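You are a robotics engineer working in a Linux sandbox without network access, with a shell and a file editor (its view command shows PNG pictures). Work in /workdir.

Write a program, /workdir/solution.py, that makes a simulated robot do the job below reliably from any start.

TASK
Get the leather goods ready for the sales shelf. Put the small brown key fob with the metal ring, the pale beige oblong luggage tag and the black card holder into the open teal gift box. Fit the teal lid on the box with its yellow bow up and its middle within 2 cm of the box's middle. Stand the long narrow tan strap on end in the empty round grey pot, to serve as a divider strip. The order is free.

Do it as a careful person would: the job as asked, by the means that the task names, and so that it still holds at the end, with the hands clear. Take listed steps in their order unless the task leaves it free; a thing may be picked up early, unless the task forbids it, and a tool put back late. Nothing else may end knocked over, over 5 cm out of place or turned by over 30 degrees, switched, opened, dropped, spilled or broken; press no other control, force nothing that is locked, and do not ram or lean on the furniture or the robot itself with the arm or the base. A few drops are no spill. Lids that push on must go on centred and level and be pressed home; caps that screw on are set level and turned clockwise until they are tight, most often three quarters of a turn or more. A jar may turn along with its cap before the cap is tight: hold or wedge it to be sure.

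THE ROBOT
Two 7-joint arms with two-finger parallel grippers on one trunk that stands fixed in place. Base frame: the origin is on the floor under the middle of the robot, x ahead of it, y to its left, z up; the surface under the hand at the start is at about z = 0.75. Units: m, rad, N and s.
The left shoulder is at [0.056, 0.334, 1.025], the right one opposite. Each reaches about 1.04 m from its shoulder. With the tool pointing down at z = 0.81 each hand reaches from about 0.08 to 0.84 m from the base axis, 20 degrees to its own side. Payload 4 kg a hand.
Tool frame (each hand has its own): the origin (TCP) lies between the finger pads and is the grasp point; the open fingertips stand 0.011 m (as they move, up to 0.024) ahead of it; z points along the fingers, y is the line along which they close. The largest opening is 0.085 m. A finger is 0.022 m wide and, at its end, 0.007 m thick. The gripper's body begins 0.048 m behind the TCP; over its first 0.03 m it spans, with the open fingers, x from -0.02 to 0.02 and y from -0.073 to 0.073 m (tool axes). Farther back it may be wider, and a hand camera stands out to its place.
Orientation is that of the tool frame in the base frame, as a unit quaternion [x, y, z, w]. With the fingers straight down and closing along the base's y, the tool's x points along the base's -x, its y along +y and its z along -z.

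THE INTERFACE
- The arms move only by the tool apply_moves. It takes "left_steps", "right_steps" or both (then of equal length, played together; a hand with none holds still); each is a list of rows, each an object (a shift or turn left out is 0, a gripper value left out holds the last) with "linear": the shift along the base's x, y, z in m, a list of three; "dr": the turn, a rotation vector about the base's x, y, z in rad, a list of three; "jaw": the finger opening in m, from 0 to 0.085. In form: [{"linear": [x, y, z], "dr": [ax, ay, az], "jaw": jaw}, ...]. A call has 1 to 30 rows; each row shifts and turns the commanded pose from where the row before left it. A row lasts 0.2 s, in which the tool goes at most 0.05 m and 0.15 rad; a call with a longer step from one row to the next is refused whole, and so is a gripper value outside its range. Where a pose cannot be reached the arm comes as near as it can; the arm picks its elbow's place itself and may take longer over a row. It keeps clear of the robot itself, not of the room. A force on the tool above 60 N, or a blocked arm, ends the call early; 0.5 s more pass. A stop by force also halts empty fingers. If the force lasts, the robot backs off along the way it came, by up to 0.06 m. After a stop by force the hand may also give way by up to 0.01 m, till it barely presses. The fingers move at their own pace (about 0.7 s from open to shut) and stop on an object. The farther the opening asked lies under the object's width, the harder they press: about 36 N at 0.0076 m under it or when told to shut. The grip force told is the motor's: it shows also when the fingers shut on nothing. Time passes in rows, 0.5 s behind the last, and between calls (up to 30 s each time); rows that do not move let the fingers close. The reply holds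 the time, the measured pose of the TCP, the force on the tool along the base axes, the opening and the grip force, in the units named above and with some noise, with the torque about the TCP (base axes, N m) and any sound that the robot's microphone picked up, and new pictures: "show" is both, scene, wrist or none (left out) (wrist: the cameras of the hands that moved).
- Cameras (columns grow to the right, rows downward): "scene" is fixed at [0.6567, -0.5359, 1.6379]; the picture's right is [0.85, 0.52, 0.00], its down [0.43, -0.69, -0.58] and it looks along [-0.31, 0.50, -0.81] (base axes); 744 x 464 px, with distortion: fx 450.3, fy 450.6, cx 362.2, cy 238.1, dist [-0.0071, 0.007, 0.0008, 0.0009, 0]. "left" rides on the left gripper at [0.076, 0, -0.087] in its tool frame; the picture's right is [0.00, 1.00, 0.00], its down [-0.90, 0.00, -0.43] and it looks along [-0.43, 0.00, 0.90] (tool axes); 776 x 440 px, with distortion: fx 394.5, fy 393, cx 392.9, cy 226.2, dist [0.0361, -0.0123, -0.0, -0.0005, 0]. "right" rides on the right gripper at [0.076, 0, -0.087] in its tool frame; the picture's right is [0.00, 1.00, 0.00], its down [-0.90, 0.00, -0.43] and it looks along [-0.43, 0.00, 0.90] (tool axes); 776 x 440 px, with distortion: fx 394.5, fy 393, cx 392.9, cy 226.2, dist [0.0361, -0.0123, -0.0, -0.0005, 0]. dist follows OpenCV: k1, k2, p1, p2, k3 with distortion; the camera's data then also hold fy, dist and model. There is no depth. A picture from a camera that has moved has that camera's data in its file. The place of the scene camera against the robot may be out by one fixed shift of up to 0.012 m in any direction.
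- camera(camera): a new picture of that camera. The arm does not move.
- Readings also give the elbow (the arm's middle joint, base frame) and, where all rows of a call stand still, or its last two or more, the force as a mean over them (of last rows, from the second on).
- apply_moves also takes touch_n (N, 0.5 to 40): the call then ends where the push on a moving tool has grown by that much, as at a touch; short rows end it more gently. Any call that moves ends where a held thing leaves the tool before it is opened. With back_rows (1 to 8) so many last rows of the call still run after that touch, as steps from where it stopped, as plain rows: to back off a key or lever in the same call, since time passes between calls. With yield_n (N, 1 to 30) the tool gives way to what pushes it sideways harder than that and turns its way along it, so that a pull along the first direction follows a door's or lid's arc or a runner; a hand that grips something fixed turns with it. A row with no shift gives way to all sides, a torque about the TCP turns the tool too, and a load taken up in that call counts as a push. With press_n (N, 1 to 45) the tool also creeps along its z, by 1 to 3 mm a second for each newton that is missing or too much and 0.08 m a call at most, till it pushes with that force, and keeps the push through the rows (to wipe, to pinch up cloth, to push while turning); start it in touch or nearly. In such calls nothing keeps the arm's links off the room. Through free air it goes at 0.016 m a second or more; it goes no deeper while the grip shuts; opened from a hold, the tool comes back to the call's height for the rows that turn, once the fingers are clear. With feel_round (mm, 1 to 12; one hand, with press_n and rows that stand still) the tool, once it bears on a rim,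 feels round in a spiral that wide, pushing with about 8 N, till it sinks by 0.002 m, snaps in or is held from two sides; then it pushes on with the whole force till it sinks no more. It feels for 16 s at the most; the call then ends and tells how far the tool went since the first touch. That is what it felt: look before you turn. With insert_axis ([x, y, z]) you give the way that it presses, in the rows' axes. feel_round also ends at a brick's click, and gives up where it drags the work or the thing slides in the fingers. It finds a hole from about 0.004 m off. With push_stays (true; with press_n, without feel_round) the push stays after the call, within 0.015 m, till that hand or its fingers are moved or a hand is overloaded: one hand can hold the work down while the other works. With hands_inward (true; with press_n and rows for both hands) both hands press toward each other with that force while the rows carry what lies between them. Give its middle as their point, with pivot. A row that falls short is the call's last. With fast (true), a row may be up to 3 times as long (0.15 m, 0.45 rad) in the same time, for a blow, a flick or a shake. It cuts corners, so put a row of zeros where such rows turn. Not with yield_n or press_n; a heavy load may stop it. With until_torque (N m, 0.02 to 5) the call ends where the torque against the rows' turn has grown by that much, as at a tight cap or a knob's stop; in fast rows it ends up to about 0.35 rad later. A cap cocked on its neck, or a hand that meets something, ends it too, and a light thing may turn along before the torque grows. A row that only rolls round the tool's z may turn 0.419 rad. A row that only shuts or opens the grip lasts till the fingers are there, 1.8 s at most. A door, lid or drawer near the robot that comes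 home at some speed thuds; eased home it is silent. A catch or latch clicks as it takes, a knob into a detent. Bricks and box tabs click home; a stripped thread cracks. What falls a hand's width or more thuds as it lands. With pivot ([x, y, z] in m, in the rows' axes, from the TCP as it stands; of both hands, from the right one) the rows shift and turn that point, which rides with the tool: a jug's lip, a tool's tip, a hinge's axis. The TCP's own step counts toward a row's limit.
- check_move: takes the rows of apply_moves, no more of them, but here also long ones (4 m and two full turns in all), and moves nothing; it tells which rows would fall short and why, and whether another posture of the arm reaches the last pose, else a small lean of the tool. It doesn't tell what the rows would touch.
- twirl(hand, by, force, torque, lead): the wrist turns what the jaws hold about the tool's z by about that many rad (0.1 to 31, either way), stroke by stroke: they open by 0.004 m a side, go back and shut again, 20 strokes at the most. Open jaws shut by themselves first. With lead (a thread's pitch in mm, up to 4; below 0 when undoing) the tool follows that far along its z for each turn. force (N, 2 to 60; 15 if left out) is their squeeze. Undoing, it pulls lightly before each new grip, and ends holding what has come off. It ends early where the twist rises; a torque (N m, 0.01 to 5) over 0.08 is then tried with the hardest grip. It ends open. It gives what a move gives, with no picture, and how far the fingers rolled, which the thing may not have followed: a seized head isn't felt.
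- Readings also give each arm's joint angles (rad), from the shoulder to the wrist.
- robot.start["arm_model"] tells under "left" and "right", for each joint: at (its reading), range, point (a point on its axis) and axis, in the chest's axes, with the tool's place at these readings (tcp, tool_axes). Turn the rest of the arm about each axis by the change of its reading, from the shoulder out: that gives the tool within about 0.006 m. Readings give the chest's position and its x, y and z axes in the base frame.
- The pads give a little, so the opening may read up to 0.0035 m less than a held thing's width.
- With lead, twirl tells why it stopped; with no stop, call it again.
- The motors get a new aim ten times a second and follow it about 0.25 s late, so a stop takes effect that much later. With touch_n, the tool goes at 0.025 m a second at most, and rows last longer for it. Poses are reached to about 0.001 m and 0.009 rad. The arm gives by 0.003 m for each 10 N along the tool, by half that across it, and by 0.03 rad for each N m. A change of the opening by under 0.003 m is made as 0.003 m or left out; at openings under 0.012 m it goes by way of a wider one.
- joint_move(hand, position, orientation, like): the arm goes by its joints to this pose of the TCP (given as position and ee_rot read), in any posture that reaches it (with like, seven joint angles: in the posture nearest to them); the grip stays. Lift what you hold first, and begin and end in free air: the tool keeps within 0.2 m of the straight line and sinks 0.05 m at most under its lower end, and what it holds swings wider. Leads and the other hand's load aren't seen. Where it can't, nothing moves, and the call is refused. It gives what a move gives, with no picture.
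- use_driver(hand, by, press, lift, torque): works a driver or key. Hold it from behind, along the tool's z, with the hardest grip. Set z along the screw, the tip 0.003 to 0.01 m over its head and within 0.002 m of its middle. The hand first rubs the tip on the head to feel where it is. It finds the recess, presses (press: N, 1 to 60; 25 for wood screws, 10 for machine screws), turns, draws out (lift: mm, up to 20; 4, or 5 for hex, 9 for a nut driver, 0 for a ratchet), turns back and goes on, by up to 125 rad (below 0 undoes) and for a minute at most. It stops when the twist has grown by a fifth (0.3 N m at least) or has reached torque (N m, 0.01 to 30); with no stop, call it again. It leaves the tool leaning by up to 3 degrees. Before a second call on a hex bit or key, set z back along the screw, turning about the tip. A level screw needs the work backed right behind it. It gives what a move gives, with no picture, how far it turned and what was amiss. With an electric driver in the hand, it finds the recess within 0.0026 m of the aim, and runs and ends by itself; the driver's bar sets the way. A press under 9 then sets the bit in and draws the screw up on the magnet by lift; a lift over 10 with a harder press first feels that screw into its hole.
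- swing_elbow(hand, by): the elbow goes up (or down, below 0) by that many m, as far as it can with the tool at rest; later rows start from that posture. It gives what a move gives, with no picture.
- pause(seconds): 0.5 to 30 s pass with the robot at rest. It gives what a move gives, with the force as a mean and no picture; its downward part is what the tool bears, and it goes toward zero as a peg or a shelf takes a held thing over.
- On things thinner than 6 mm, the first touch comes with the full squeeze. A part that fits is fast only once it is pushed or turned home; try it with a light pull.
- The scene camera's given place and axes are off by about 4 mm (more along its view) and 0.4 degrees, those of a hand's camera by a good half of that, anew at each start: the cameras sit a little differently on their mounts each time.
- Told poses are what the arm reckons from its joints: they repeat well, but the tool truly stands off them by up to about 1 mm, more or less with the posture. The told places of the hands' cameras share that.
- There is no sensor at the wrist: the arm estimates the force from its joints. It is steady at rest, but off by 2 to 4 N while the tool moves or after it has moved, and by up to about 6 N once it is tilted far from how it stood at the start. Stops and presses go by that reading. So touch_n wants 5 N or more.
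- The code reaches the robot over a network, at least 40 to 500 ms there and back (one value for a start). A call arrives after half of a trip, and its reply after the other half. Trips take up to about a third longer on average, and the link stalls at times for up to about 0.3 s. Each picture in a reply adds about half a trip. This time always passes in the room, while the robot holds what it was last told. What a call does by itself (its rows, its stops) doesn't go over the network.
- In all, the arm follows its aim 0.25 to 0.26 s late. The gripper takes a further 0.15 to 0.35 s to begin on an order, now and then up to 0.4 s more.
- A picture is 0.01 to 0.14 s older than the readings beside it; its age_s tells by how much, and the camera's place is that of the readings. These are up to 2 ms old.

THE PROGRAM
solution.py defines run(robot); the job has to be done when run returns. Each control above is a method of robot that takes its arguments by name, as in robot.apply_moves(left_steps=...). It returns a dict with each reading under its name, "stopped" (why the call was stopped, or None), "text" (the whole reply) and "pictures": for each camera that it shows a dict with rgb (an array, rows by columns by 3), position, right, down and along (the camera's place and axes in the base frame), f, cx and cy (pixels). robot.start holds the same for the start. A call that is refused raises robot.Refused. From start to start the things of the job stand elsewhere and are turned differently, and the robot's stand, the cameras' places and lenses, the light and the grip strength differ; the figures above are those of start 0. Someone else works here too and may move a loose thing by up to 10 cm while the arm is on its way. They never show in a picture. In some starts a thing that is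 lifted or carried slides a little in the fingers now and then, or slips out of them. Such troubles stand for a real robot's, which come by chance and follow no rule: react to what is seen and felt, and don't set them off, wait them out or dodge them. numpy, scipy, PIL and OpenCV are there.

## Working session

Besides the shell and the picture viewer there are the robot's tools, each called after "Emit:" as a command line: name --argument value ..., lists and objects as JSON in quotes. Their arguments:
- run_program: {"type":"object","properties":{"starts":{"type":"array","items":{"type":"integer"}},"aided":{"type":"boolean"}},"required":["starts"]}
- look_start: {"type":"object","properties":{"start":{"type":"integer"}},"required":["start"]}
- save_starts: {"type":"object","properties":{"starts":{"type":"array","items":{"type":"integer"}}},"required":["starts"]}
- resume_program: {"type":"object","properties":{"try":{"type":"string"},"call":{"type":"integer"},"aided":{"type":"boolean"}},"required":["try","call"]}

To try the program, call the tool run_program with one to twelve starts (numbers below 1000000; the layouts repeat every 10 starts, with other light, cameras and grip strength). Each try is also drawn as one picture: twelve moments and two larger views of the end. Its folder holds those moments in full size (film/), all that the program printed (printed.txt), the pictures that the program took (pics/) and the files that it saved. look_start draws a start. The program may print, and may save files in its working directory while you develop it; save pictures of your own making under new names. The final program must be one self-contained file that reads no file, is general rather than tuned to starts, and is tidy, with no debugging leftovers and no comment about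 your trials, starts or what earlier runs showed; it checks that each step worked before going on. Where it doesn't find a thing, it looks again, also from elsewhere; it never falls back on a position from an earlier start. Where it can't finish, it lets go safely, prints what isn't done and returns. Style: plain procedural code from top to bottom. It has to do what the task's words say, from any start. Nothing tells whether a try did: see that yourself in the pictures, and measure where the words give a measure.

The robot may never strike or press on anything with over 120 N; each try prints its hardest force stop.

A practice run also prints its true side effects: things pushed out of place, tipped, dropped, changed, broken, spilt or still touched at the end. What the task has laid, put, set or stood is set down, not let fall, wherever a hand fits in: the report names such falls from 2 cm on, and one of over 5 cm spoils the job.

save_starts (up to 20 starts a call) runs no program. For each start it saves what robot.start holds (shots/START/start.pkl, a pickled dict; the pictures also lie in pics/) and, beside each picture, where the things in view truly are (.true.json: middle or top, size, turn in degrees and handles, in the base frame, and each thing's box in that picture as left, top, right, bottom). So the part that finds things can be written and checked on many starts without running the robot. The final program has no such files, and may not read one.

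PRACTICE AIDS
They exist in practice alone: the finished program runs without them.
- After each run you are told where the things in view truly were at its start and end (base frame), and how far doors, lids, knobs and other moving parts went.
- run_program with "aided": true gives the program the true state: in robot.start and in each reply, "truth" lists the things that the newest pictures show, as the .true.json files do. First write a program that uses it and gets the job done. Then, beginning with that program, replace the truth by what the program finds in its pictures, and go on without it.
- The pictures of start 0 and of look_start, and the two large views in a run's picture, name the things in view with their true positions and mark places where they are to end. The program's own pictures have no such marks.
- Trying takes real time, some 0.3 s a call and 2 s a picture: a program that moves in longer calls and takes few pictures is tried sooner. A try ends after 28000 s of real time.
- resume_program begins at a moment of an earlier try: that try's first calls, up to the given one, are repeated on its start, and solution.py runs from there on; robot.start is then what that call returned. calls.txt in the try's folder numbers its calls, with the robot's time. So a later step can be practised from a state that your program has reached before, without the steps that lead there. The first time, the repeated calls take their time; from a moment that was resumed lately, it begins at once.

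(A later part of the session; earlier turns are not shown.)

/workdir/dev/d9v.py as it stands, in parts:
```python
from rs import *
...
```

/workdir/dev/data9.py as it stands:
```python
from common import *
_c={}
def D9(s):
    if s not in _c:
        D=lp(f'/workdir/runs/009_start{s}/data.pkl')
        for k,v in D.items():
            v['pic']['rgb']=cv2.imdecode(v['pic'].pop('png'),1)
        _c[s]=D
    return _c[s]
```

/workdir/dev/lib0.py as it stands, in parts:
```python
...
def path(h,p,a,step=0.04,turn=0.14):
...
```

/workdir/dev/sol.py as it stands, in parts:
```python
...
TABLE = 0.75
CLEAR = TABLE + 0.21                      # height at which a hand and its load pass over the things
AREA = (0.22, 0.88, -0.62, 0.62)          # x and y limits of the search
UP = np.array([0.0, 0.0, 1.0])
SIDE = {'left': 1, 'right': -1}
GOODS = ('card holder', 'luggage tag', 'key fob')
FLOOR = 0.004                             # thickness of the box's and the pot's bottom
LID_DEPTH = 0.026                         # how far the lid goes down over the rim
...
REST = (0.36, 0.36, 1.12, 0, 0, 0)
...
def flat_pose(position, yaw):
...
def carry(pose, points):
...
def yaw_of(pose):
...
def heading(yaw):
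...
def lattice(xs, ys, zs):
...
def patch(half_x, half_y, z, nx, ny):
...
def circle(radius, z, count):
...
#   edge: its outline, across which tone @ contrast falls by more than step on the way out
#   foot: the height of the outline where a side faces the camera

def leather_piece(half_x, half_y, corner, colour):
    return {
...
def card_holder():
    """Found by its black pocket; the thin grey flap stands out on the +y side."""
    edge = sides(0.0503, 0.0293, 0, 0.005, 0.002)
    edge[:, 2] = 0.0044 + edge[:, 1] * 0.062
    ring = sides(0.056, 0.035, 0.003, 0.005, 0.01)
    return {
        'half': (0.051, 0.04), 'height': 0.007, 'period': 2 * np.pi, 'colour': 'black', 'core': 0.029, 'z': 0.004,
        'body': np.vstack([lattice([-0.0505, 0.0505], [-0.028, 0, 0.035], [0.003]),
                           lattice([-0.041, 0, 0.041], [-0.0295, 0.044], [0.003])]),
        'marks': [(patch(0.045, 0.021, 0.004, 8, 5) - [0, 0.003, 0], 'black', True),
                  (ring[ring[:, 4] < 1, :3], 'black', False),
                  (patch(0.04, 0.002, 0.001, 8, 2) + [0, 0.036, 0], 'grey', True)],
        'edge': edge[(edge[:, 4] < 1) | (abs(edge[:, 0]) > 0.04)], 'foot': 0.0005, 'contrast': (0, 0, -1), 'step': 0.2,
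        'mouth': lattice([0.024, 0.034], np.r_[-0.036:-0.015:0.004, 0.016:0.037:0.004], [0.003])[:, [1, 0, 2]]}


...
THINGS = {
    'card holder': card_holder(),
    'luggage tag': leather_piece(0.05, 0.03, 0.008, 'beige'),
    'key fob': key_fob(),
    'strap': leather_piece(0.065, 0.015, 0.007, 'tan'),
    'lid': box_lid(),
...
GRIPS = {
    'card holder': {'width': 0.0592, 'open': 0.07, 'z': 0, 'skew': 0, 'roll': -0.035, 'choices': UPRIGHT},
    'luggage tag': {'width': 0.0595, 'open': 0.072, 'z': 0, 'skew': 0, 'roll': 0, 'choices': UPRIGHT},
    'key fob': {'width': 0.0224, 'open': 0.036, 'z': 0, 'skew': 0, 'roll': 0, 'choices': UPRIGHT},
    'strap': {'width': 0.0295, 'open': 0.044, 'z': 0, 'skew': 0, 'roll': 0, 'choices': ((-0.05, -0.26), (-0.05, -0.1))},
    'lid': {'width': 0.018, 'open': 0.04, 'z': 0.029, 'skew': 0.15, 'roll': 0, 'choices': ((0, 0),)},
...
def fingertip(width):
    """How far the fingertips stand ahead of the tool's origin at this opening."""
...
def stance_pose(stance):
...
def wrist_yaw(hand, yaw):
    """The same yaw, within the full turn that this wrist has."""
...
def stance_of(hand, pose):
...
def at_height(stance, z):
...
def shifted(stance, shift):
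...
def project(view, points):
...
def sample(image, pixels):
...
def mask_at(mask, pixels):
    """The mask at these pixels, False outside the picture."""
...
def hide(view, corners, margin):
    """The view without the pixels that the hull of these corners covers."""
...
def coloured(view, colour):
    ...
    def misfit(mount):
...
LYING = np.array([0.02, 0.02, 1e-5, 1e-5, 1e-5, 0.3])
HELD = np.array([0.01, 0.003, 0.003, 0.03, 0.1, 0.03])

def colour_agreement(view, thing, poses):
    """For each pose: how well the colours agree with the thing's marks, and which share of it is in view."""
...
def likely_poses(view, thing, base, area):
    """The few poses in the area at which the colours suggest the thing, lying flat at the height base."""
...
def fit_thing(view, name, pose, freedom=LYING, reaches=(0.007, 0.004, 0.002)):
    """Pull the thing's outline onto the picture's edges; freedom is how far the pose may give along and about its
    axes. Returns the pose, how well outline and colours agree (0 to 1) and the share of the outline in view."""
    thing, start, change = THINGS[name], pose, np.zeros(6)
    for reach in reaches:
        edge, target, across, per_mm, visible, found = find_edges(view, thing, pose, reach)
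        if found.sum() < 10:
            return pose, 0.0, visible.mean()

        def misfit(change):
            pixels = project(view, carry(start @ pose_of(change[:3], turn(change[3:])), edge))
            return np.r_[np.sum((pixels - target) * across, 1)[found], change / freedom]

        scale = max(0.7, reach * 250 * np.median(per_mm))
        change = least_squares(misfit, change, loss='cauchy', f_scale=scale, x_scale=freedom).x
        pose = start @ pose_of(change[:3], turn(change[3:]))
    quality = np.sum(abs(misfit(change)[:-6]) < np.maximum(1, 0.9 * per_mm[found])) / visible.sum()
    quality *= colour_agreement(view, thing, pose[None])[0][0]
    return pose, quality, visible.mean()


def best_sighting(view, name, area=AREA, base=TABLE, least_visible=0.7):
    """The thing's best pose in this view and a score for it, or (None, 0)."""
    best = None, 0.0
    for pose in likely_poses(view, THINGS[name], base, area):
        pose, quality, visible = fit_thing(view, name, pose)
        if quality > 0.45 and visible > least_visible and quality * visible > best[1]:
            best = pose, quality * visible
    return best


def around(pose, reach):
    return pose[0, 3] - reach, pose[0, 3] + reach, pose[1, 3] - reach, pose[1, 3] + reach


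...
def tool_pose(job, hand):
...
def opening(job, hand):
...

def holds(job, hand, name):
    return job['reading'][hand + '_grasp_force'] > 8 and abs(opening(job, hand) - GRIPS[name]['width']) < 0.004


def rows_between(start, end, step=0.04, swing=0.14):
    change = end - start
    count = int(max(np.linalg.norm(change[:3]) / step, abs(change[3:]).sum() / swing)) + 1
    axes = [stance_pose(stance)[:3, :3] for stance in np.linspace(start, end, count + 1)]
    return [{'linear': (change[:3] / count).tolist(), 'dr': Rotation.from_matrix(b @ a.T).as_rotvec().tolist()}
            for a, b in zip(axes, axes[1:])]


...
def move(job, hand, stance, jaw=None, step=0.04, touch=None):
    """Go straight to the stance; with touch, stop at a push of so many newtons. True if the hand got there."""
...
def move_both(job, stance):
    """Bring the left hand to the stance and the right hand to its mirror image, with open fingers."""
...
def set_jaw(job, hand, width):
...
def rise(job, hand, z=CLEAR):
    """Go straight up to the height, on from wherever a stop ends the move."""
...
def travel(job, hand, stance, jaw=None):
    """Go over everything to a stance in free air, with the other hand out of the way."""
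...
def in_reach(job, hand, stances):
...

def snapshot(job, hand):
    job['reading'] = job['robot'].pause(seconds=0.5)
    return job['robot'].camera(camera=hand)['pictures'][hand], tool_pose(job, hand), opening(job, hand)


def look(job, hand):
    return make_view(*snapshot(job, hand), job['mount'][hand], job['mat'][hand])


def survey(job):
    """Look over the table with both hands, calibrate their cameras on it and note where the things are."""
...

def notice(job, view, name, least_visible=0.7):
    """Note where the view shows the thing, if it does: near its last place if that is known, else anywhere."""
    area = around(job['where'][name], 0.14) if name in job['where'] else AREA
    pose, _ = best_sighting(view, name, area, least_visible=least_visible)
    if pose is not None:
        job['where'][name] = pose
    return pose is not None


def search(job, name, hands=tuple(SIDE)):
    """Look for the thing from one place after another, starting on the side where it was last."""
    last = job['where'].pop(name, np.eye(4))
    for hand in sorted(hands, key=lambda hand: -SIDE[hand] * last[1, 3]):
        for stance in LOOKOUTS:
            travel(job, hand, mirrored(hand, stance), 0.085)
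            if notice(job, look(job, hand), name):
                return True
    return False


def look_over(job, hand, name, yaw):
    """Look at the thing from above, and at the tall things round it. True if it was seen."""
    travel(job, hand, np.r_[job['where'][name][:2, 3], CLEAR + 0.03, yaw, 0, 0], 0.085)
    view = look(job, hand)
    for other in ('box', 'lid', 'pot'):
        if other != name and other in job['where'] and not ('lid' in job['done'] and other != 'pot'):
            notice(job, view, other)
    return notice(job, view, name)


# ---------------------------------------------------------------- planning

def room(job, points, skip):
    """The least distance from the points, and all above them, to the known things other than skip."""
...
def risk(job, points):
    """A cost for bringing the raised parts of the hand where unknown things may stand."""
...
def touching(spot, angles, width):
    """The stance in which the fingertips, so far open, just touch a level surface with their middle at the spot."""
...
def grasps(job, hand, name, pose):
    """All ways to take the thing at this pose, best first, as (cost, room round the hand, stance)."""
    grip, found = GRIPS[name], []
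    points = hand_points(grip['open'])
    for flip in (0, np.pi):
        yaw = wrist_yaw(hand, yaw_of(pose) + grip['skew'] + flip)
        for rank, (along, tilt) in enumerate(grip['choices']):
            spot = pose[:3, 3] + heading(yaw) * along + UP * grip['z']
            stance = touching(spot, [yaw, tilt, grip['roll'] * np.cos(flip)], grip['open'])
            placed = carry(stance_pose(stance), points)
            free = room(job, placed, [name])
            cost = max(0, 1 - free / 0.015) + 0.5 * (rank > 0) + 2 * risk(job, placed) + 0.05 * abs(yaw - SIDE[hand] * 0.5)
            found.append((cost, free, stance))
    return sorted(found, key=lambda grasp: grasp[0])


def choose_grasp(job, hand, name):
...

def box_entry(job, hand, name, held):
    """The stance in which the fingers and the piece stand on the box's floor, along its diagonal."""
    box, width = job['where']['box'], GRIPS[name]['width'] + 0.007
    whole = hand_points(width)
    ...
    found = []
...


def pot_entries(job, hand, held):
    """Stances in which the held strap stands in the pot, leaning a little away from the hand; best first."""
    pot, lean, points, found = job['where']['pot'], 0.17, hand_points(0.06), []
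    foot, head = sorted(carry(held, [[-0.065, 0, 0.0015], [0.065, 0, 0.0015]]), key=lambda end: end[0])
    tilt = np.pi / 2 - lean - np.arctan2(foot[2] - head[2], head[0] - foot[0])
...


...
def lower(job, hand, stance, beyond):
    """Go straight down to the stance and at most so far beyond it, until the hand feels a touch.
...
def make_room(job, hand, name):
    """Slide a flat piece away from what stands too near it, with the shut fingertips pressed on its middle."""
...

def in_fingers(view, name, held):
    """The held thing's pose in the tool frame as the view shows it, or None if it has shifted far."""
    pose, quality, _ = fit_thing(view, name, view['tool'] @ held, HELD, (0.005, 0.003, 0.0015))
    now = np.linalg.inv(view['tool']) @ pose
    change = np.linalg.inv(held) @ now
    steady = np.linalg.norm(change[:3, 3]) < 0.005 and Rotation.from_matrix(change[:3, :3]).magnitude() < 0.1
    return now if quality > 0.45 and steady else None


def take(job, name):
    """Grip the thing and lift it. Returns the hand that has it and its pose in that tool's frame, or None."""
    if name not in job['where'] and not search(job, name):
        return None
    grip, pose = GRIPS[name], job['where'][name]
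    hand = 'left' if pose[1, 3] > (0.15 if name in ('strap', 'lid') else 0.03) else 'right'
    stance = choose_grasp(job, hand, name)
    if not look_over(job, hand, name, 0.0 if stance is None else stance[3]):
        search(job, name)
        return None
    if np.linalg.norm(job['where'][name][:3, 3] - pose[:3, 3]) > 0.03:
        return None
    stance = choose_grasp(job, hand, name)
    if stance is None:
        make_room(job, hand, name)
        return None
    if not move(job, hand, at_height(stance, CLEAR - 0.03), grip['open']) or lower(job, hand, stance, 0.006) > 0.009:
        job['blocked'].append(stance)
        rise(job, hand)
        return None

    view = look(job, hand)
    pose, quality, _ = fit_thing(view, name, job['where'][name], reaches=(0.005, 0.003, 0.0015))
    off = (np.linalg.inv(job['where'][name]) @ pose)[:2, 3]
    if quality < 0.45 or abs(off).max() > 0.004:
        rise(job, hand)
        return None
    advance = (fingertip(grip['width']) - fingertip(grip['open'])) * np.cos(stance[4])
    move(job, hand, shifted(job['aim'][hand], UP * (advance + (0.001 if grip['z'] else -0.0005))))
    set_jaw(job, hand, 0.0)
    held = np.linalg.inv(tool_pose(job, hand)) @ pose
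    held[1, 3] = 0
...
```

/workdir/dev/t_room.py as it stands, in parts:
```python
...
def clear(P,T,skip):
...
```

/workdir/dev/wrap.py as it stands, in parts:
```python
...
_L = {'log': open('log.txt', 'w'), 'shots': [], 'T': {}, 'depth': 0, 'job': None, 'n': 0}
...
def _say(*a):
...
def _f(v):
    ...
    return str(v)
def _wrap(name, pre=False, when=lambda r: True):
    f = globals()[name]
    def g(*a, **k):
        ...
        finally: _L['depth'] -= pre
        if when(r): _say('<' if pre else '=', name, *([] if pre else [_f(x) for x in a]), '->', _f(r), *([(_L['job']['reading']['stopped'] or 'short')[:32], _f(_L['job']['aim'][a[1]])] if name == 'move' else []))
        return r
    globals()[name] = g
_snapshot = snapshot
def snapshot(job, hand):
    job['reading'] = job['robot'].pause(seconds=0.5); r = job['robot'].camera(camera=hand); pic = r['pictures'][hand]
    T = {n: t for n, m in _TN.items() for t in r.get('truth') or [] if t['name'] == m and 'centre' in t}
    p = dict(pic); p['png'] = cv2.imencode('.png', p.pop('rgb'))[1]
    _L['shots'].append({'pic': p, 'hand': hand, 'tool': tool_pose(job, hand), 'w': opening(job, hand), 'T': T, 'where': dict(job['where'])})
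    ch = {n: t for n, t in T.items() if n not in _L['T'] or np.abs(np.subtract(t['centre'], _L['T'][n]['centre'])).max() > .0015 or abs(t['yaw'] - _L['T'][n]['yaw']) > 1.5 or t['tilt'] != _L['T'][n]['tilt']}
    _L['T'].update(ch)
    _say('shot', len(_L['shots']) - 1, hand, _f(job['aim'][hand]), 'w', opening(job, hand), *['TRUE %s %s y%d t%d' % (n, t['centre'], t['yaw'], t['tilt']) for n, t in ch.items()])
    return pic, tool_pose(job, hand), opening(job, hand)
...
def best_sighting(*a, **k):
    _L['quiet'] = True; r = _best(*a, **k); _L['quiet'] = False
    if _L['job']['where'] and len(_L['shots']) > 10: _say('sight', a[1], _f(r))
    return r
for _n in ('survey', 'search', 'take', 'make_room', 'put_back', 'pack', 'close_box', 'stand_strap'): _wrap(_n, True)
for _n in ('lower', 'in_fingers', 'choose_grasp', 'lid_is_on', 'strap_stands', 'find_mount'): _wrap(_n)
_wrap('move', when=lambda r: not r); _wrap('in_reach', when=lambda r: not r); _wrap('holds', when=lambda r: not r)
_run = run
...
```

View /workdir/view/s.png

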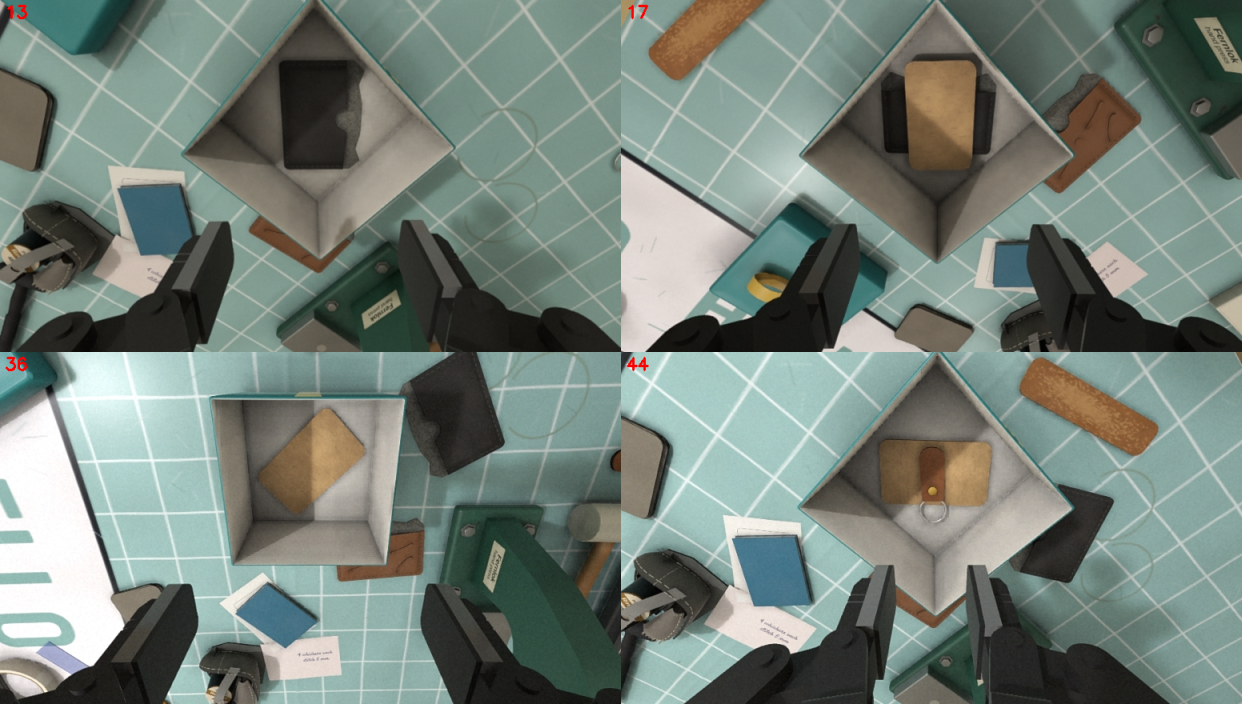

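```bash
cd /workdir/dev && python - <<'EOF'
s=open('sol.py').read()
def rep(a,b,n=1):
    global s
    assert s.count(a)==n,(a,s.count(a)); s=s.replace(a,b)
def between(a,b,new):
    global s
    i=s.index(a); j=s.index(b,i) if b else len(s); s=s[:i]+new+s[j:]
rep("""        'mouth': lattice([0.024, 0.034], np.r_[-0.036:-0.015:0.004, 0.016:0.037:0.004], [0.003])[:, [1, 0, 2]]}""",
"""        'notch': (patch(0.004, 0.002, 0.003, 3, 3) + [0, 0.0255, 0],
                  lattice([-0.019, -0.016, 0.016, 0.019], [0.023, 0.026], [0.006]))}""")
rep("""#   foot: the height of the outline where a side faces the camera
""","""#   foot: the height of the outline where a side faces the camera
#   notch: points in it and points beside it, which are darker
""")
rep("""HELD = np.array([0.01, 0.003, 0.003, 0.03, 0.1, 0.03])""","""LOOSE = np.array([0.02, 0.02, 0.01, 0.1, 0.1, 0.3])""")
rep("""    quality = np.sum(abs(misfit(change)[:-6]) < np.maximum(1, 0.9 * per_mm[found])) / visible.sum()
    quality *= colour_agreement(view, thing, pose[None])[0][0]
    return pose, quality, visible.mean()
""","""    fitting = np.sum(abs(misfit(change)[:-6]) < np.maximum(1, reach * 500 * per_mm[found])) / visible.sum()
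    return pose, fitting * colour_agreement(view, thing, pose[None])[0][0], visible.mean()


def notch_shows(view, thing, pose):
    if 'notch' not in thing:
        return True
    inside, beside = (np.median(sample(view['tone'], project(view, carry(pose, [points])))[0, :, 2])
                      for points in thing['notch'])
    return inside > beside + 0.2
""")
between("def best_sighting(","def around(",'''def best_sighting(view, name, area=AREA, least_visible=0.7, base=TABLE):
    """The thing's best pose in this view and a score for it, or (None, 0). On the table it lies flat."""
    best = None, 0.0
    for pose in likely_poses(view, THINGS[name], base, area):
        if base > TABLE:
            pose, _, _ = fit_thing(view, name, pose, LOOSE, (0.014, 0.01))
        pose, quality, visible = fit_thing(view, name, pose, LOOSE if base > TABLE else LYING)
        if quality > 0.45 and visible > least_visible and quality * visible > best[1] and notch_shows(view, THINGS[name], pose):
            best = pose, quality * visible
    return best


''')
between("def snapshot(","def look(",'''def settle(job, hand):
    """Let the hand come to rest, and count its further moves from where it then is."""
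    job['reading'] = job['robot'].pause(seconds=0.5)
    job['aim'][hand] = np.r_[tool_pose(job, hand)[:3, 3], job['aim'][hand][3:]]


def snapshot(job, hand):
    settle(job, hand)
    return job['robot'].camera(camera=hand)['pictures'][hand], tool_pose(job, hand), opening(job, hand)


''')
between("def holds(","def rows_between(",'''def grips(job, hand):
    return job['reading'][hand + '_grasp_force'] > 8 and opening(job, hand) > 0.002


def holds(job, hand, name):
    return grips(job, hand) and abs(opening(job, hand) - GRIPS[name]['width']) < 0.004


''')
between("def notice(","def search(",'''def notice(job, view, name, least_visible=0.7):
    """Note where the view shows the thing, if it does: near its last place if that is known, else anywhere.
    The lid may also lie on the box."""
    area = around(job['where'][name], 0.14) if name in job['where'] else AREA
    sightings = [best_sighting(view, name, area, least_visible)]
    if name == 'lid' and job['lid_moved'] and 'box' in job['where']:
        sightings.append(best_sighting(view, name, around(job['where']['box'], 0.14), least_visible, RIM - LID_DEPTH / 2))
    pose, _ = max(sightings, key=lambda sighting: sighting[1])
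    if pose is not None:
        job['where'][name] = pose
    return pose is not None


''')
rep("""FLOOR = 0.004 ""","""RIM = TABLE + 0.097                       # height of the box's rim
FLOOR = 0.004 """)
rep("""    for flip in (0, np.pi):
        yaw = wrist_yaw(hand, yaw_of(pose) + grip['skew'] + flip)
        for rank, (along, tilt) in enumerate(grip['choices']):
            spot = pose[:3, 3] + heading(yaw) * along + UP * grip['z']
            stance = touching(spot, [yaw, tilt, grip['roll'] * np.cos(flip)], grip['open'])
            placed = carry(stance_pose(stance), points)
            free = room(job, placed, [name])
            cost = max(0, 1 - free / 0.015) + 0.5 * (rank > 0) + 2 * risk(job, placed) + 0.05 * abs(yaw - SIDE[hand] * 0.5)
            found.append((cost, free, stance))
""","""    for flip in (0, np.pi):
        for rank, (along, tilt) in enumerate(grip['choices']):
            angles = grip['skew'] + flip, tilt, grip['roll'] * np.cos(flip)
            tool = pose @ stance_pose(touching(heading(flip) * along + UP * grip['z'], angles, grip['open']))
            stance, placed = stance_of(hand, tool), carry(tool, points)
            free = room(job, placed, [name])
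            cost = max(0, 1 - free / 0.015) + 0.5 * (rank > 0) + 2 * risk(job, placed)
            found.append((cost + 0.05 * abs(stance[3] - SIDE[hand] * 0.5), free, stance))
""")
between("def in_fingers(",None,'''def in_fingers(view, name, held):
    """The held thing's pose in the tool frame as the view shows it, or None if it has shifted far."""
    if name == 'lid':
        pose, quality, _ = fit_thing(view, name, view['tool'] @ held, LOOSE, (0.005, 0.003, 0.002))
    else:
        pose, quality, _ = fit_thing(view, name, view['tool'] @ held, LYING, (0.007, 0.004))
    now = np.linalg.inv(view['tool']) @ pose
    change = np.linalg.inv(held) @ now
    steady = np.linalg.norm(change[:3, 3]) < 0.008 and Rotation.from_matrix(change[:3, :3]).magnitude() < 0.1
    return now if quality > 0.45 and steady else None


def take(job, name, target):
    """Grip the thing and lift it. Returns the hand that has it, or None."""
    grip, before = GRIPS[name], job['where'][name]
    hand = 'left' if before[1, 3] + job['where'][target][1, 3] > 0 else 'right'
    stance = choose_grasp(job, hand, name)
    if not look_over(job, hand, name, 0.0 if stance is None else stance[3]):
        search(job, name)
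        return None
    pose = job['where'][name]
    if np.linalg.norm(pose[:3, 3] - before[:3, 3]) > 0.03:
        return None
    stance = choose_grasp(job, hand, name)
    if stance is None:
        make_room(job, hand, name)
        return None
    above = at_height(stance, max(CLEAR - 0.03, stance[2] + 0.05))
    if not move(job, hand, above, grip['open']) or lower(job, hand, stance, 0.006) > 0.009:
        job['blocked'].append(stance)
        rise(job, hand)
        return None

    seen, quality, _ = fit_thing(look(job, hand), name, pose, reaches=(0.005, 0.003))
    if quality < 0.45 or np.linalg.norm(seen[:2, 3] - pose[:2, 3]) > 0.004:
        rise(job, hand)
        return None
    advance = (fingertip(grip['width']) - fingertip(grip['open'])) * np.cos(stance[4])
    move(job, hand, shifted(job['aim'][hand], UP * (advance + (0.001 if grip['z'] else -0.0005))))
    set_jaw(job, hand, 0.0)
    held = np.linalg.inv(tool_pose(job, hand)) @ seen
    held[1, 3] = 0
    job['loads'][hand] = {'name': name, 'from': job['aim'][hand], 'held': held}
    if holds(job, hand, name) and move(job, hand, shifted(job['aim'][hand], 0.02 * UP), step=0.007):
        rise(job, hand)
    if holds(job, hand, name):
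        return hand
    put_back(job, hand)
    return None


def let_go(job, hand, width):
    """Open the fingers so far and lift the hand clear. The load is noted as lying under the hand."""
    load = job['loads'].pop(hand)
    pose = tool_pose(job, hand) @ load['held']
    job['where'][load['name']] = flat_pose(np.r_[pose[:2, 3], TABLE], yaw_of(pose))
    set_jaw(job, hand, width)
    rise(job, hand)


def put_back(job, hand):
    """Set down what the hand still has where it was taken from."""
    load = job['loads'][hand]
    for _ in range(3):
        if grips(job, hand) and np.linalg.norm(job['aim'][hand][:2] - load['from'][:2]) > 0.005:
            travel(job, hand, at_height(load['from'], max(CLEAR, job['aim'][hand][2])))
            settle(job, hand)
    if grips(job, hand):
        lower(job, hand, load['from'], 0.004)
    let_go(job, hand, min(0.085, opening(job, hand) + 0.012))


def look_past_load(job, hand, target, stance, least_visible):
    """From the stance, measure how the load lies in the fingers and where the target stands; if the target has gone,
    let the other hand find it. A load that has shifted is put back. True if all is as expected."""
    load = job['loads'][hand]
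    travel(job, hand, stance)
    view = look(job, hand)
    held = in_fingers(view, load['name'], load['held']) if holds(job, hand, load['name']) else None
    if held is None:
        put_back(job, hand)
        return False
    load['held'], before = held, job['where'][target]
    view = hide(view, carry(view['tool'] @ held, THINGS[load['name']]['body']), 3)
    pose, quality, visible = fit_thing(view, target, before)
    if quality > 0.6 and visible > least_visible:
        job['where'][target] = pose
    elif not notice(job, view, target, 0.4):
        search(job, target, [other for other in SIDE if other != hand])
        return False
    return np.linalg.norm(job['where'][target][:3, 3] - before[:3, 3]) < 0.01


def home_in(job, hand, stance, step=0.04, touch=None):
    """Go to the stance and make up for what the arm is then off by. True if the hand got there."""
    if not move(job, hand, stance, step=step, touch=touch):
        return False
    settle(job, hand)
    return move(job, hand, stance)


def lay_in_box(job, hand):
    """Set the hand's load down on what is in the box."""
    name = job['loads'][hand]['name']
    for most in (0.012, 0.012, 0.012, 0.025, 0.035):
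        if hand not in job['loads'] or 'box' not in job['where']:
            return
        if look_past_load(job, hand, 'box', at_height(box_entry(job, hand), CLEAR), 0.25):
            stance = shifted(box_entry(job, hand), 0.01 * UP)
            if home_in(job, hand, at_height(stance, RIM + 0.05)) and lower(job, hand, stance, 0.014) < most:
                let_go(job, hand, GRIPS[name]['width'] + 0.007)
            else:
                rise(job, hand)


def lies_in_box(job, name):
    """Whether the piece's colour shows in the box, seen from above."""
    box = job['where']['box']
    hand = min(SIDE, key=lambda hand: np.linalg.norm(job['aim'][hand][:2] - box[:2, 3]))
    view = look_over(job, hand, 'box', job['aim'][hand][3])
    if view is None:
        search(job, 'box')
        return False
    mouth = project(view, carry(job['where']['box'], patch(0.057, 0.057, RIM - TABLE, 50, 50)))
    mouth = mouth[mask_at(view['clear'], mouth)]
    light = sample(view['tone'], mouth[None])[0, :, 2]
    shown = mask_at(coloured(view, THINGS[name]['colour']), mouth)
    if THINGS[name]['colour'] == 'black':
        return np.mean(shown & (light < np.median(light) - 0.9)) > 0.09
    return shown.mean() > 12 * np.prod(THINGS[name]['half']) ** 1.0 * 2


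def near_box(job, name):
    return all(thing in job['where'] for thing in (name, 'box')) and np.linalg.norm(
        job['where'][name][:2, 3] - job['where']['box'][:2, 3]) < 0.13


def pack(job, name):
    """One attempt to lay a piece into the box. True if it is in there."""
    hand = take(job, name, 'box')
    if hand:
        lay_in_box(job, hand)
    if hand in job['loads']:
        put_back(job, hand)
    return near_box(job, name) and lies_in_box(job, name)


def lid_stance(job, hand, z, offset=(0, 0)):
    """The stance that holds the lid level and square over the box, with its lower edge at the height z."""
    box = job['where']['box']
    stances = [stance_of(hand, flat_pose(np.r_[carry(box, [*offset, 0])[:2], z], yaw_of(box) + quarter * np.pi / 2)
                         @ np.linalg.inv(job['loads'][hand]['held'])) for quarter in range(4)]
    return min(stances, key=lambda stance: abs(stance[3] - SIDE[hand] * 0.5))


def fit_lid(job, hand):
    """Lower the held lid over the rim and press it home. Where it catches on the rim, lift it and aim anew."""
    offsets = [(0, 0), (0, 0), (0.001, 0.001), (-0.001, -0.001), (0.001, -0.001), (-0.001, 0.001)]
    for _ in range(9):
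        if hand not in job['loads'] or 'box' not in job['where'] or not offsets:
            return
        lookout = lid_stance(job, hand, RIM + 0.09)
        if not look_past_load(job, hand, 'box', shifted(lookout, heading(lookout[3]) * 0.012), 0.15):
            continue
        stance = lid_stance(job, hand, RIM + 0.004, offsets.pop(0))
        seat = stance[2] - 0.004 - LID_DEPTH
        if move(job, hand, shifted(stance, 0.025 * UP)) and home_in(job, hand, stance, 0.005, 6):
            move(job, hand, at_height(stance, seat - 0.006), step=0.002, touch=5)
        if job['reading']['stopped'] and abs(tool_pose(job, hand)[2, 3] - seat) < 0.005:
            move(job, hand, shifted(job['aim'][hand], -0.004 * UP), step=0.002)
            move(job, hand, shifted(job['aim'][hand], 0.004 * UP), step=0.002)
            let_go(job, hand, GRIPS['lid']['open'])
        else:
            rise(job, hand)


def lid_is_on(job):
    """Whether the lid sits level on the middle of the box, all the way down."""
    box = job['where']['box']
    hand = min(SIDE, key=lambda hand: np.linalg.norm(job['aim'][hand][:2] - box[:2, 3]))
    if look_over(job, hand, 'lid', job['aim'][hand][3]) is None:
        return False
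    lid = job['where']['lid']
    return abs(lid[2, 3] - RIM + LID_DEPTH) < 0.005 and lid[2, 2] > np.cos(0.06)


def close_box(job):
    """One attempt to fit the lid. True if it sits on the box."""
    hand = take(job, 'lid', 'box')
    if hand:
        job['lid_moved'] = True
        fit_lid(job, hand)
    if hand in job['loads']:
        put_back(job, hand)
    return near_box(job, 'lid') and lid_is_on(job)


def set_in_pot(job, hand):
    """Turn the held strap upright over the pot and lower it to the pot's bottom."""
    tried, high = [], TABLE + 0.28
    for _ in range(6):
        if hand not in job['loads'] or 'pot' not in job['where']:
            return
        yaw = SIDE[hand] * 1.6
        lookout = np.r_[job['where']['pot'][:2, 3] + heading(yaw)[:2] * 0.03, high, yaw, 0, 0]
        if not look_past_load(job, hand, 'pot', lookout, 0.5):
            continue
        stance = next((stance for stance in pot_entries(job, hand) if stance[3] not in tried and in_reach(
            job, hand, [at_height(stance, high), stance, shifted(stance, -0.03 * UP)])), None)
        if stance is None:
            return
        if move(job, hand, at_height(stance, high)) and move(job, hand, shifted(stance, 0.1 * UP)):
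            move(job, hand, stance, step=0.005, touch=5)
        if tool_pose(job, hand)[2, 3] > stance[2] + 0.008:
            tried.append(stance[3])
        elif pot_is_there(job, hand):
            let_go(job, hand, 0.06)
        rise(job, hand, high)


def pot_is_there(job, hand):
    view, pot = look(job, hand), job['where']['pot']
    wall = project(view, carry(pot, np.vstack([circle(0.026, z, 24)[:, :3] for z in (0.03, 0.055, 0.08)])))
    return mask_at(coloured(view, 'slate'), wall).sum() > 0.4 * mask_at(view['clear'], wall).sum()


def strap_stands(job, hand):
    """Whether the strap's colour shows in the pot's mouth, seen from above."""
    pot, yaw = job['where']['pot'], job['aim'][hand][3]
    travel(job, hand, np.r_[pot[:2, 3] - heading(yaw)[:2] * 0.03, TABLE + 0.26, yaw, 0, 0], 0.085)
    view = look(job, hand)
    mouth = project(view, carry(pot, patch(0.02, 0.02, THINGS['pot']['height'], 15, 15)))
    leather = mask_at(coloured(view, 'tan') | coloured(view, 'brown'), mouth).mean()
    return leather > 0.05 and mask_at(coloured(view, 'slate'), mouth).mean() > 0.15


def stand_strap(job):
    """One attempt to stand the strap in the pot. True if it stands there."""
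    hand = take(job, 'strap', 'pot')
    if hand:
        set_in_pot(job, hand)
    if hand in job['loads']:
        put_back(job, hand)
    return hand is not None and 'pot' in job['where'] and strap_stands(job, hand)


def attempt(job, name, target, step):
    """Repeat a step of the job until it has worked, as long as the things that it needs can be found."""
    for _ in range(8):
        if not all(thing in job['where'] or search(job, thing) for thing in (target, name)):
            return
        if step():
            job['done'].append(name)
            return


def run(robot):
    job = {'robot': robot, 'reading': robot.start, 'aim': {}, 'mount': {}, 'mat': {}, 'survey': [], 'where': {},
           'loads': {}, 'blocked': [], 'done': [], 'lid_moved': False}
    for hand in SIDE:
        job['aim'][hand] = stance_of(hand, tool_pose(job, hand))
    try:
        survey(job)
        for name in GOODS:
            attempt(job, name, 'box', lambda: pack(job, name))
        attempt(job, 'lid', 'box', lambda: close_box(job))
        attempt(job, 'strap', 'pot', lambda: stand_strap(job))
    except robot.Refused as refusal:
        print('The robot refused a move:', refusal)
    for hand in list(job['loads']):
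        put_back(job, hand)
    for hand in SIDE:
        rise(job, hand)
    move_both(job, REST)
    left = [name for name in GOODS + ('lid', 'strap') if name not in job['done']]
    print('Not done: ' + ', '.join(left) if left else 'The goods are in the closed box and the strap stands in the pot.')
''')
rep("""    if not look_over(job, hand, name, 0.0 if stance is None else stance[3]):""","""    if look_over(job, hand, name, 0.0 if stance is None else stance[3]) is None:""")
between("def look_over(","# ---------------------------------------------------------------- planning",'''def look_over(job, hand, name, yaw):
    """Look at the thing from above, and at the tall things round it. Returns the view if it shows the thing."""
    travel(job, hand, np.r_[job['where'][name][:2, 3], CLEAR + 0.03, yaw, 0, 0], 0.085)
    view = look(job, hand)
    for other in ('box', 'lid', 'pot'):
        if other != name and other in job['where'] and (other == 'pot' or not job['lid_moved']):
            notice(job, view, other)
    return view if notice(job, view, name) else None


''')
rep("""def box_entry(job, hand, name, held):
    \"\"\"The stance in which the fingers and the piece stand on the box's floor, along its diagonal.\"\"\"
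""","""def box_entry(job, hand):
    \"\"\"The stance in which the fingers and their load stand on the box's floor, along its diagonal.\"\"\"
    name, held = job['loads'][hand]['name'], job['loads'][hand]['held']
""")
rep("def pot_entries(job, hand, held):","def pot_entries(job, hand):")
rep("sorted(carry(held, [[-0.065","sorted(carry(job['loads'][hand]['held'], [[-0.065")
rep("shown.mean() > 12 * np.prod(THINGS[name]['half']) ** 1.0 * 2","shown.mean() > 20 * np.prod(THINGS[name]['half'])")
open('sol.py','w').write(s)

w=open('wrap.py').read()
w=w.replace("""    job['reading'] = job['robot'].pause(seconds=0.5); r = job['robot'].camera""","""    aim = job['aim'][hand]; settle(job, hand); r = job['robot'].camera""")
w=w.replace("""'where': dict(job['where'])})""","""'where': dict(job['where']), 'load': dict(job['loads'].get(hand, {}))})""")
w=w.replace("""_say('shot', len(_L['shots']) - 1, hand, _f(job['aim'][hand]), 'w',""","""_say('shot', len(_L['shots']) - 1, hand, _f(job['aim'][hand]), 'off', _f(np.round((job['aim'][hand] - aim)[:3] * 1000, 1)), 'w',""")
w=w.replace("""    if _L['job']['where'] and len(_L['shots']) > 10: _say('sight', a[1], _f(r))""","""    if r[0] is not None and len(_L['shots']) > 10 or len(_L['shots']) == 10 and r[1] > 2: _say('sight', a[1], _f(r))""")
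i=w.index("        if when(r): _say("); j=w.index("        return r\n    globals()")
w=w[:i]+"""        if when(r): _say('<' if pre else '=', name, *([] if pre else [_f(x) for x in a]), '->', _f(r), *([_why(), _f(_L['job']['aim'][a[1]])] if name == 'move' else []))
"""+w[j:]
w=w.replace("def _wrap(","""def _why():
    r = _L['job']['reading']; s = r['stopped']
    if s and 'force on the tool changed' in s: return 'touch'
    return 'STOP ' + s[:160] if s else 'SHORT ' + ' '.join(r['text'].split())[:260]
def _wrap(""")
w=w.replace("('survey', 'search', 'take', 'make_room', 'put_back', 'pack', 'close_box', 'stand_strap')","('search', 'make_room', 'put_back', 'pack', 'close_box', 'stand_strap')")
w=w.replace("'lid_is_on', 'strap_stands', 'find_mount')","'lid_is_on', 'strap_stands', 'lies_in_box', 'pot_is_there', 'take')")
w=w.replace("_wrap('move', when=lambda r: not r)","_wrap('move', when=lambda r: not r and _why() != 'touch')")
open('wrap.py','w').write(w)
EOF
python -c "import sol" && cat sol.py wrap.py > ../solution.py && cd /tmp && python -c "
import sys; sys.path.insert(0,'/workdir'); import solution"
```

```text
(no output)
```

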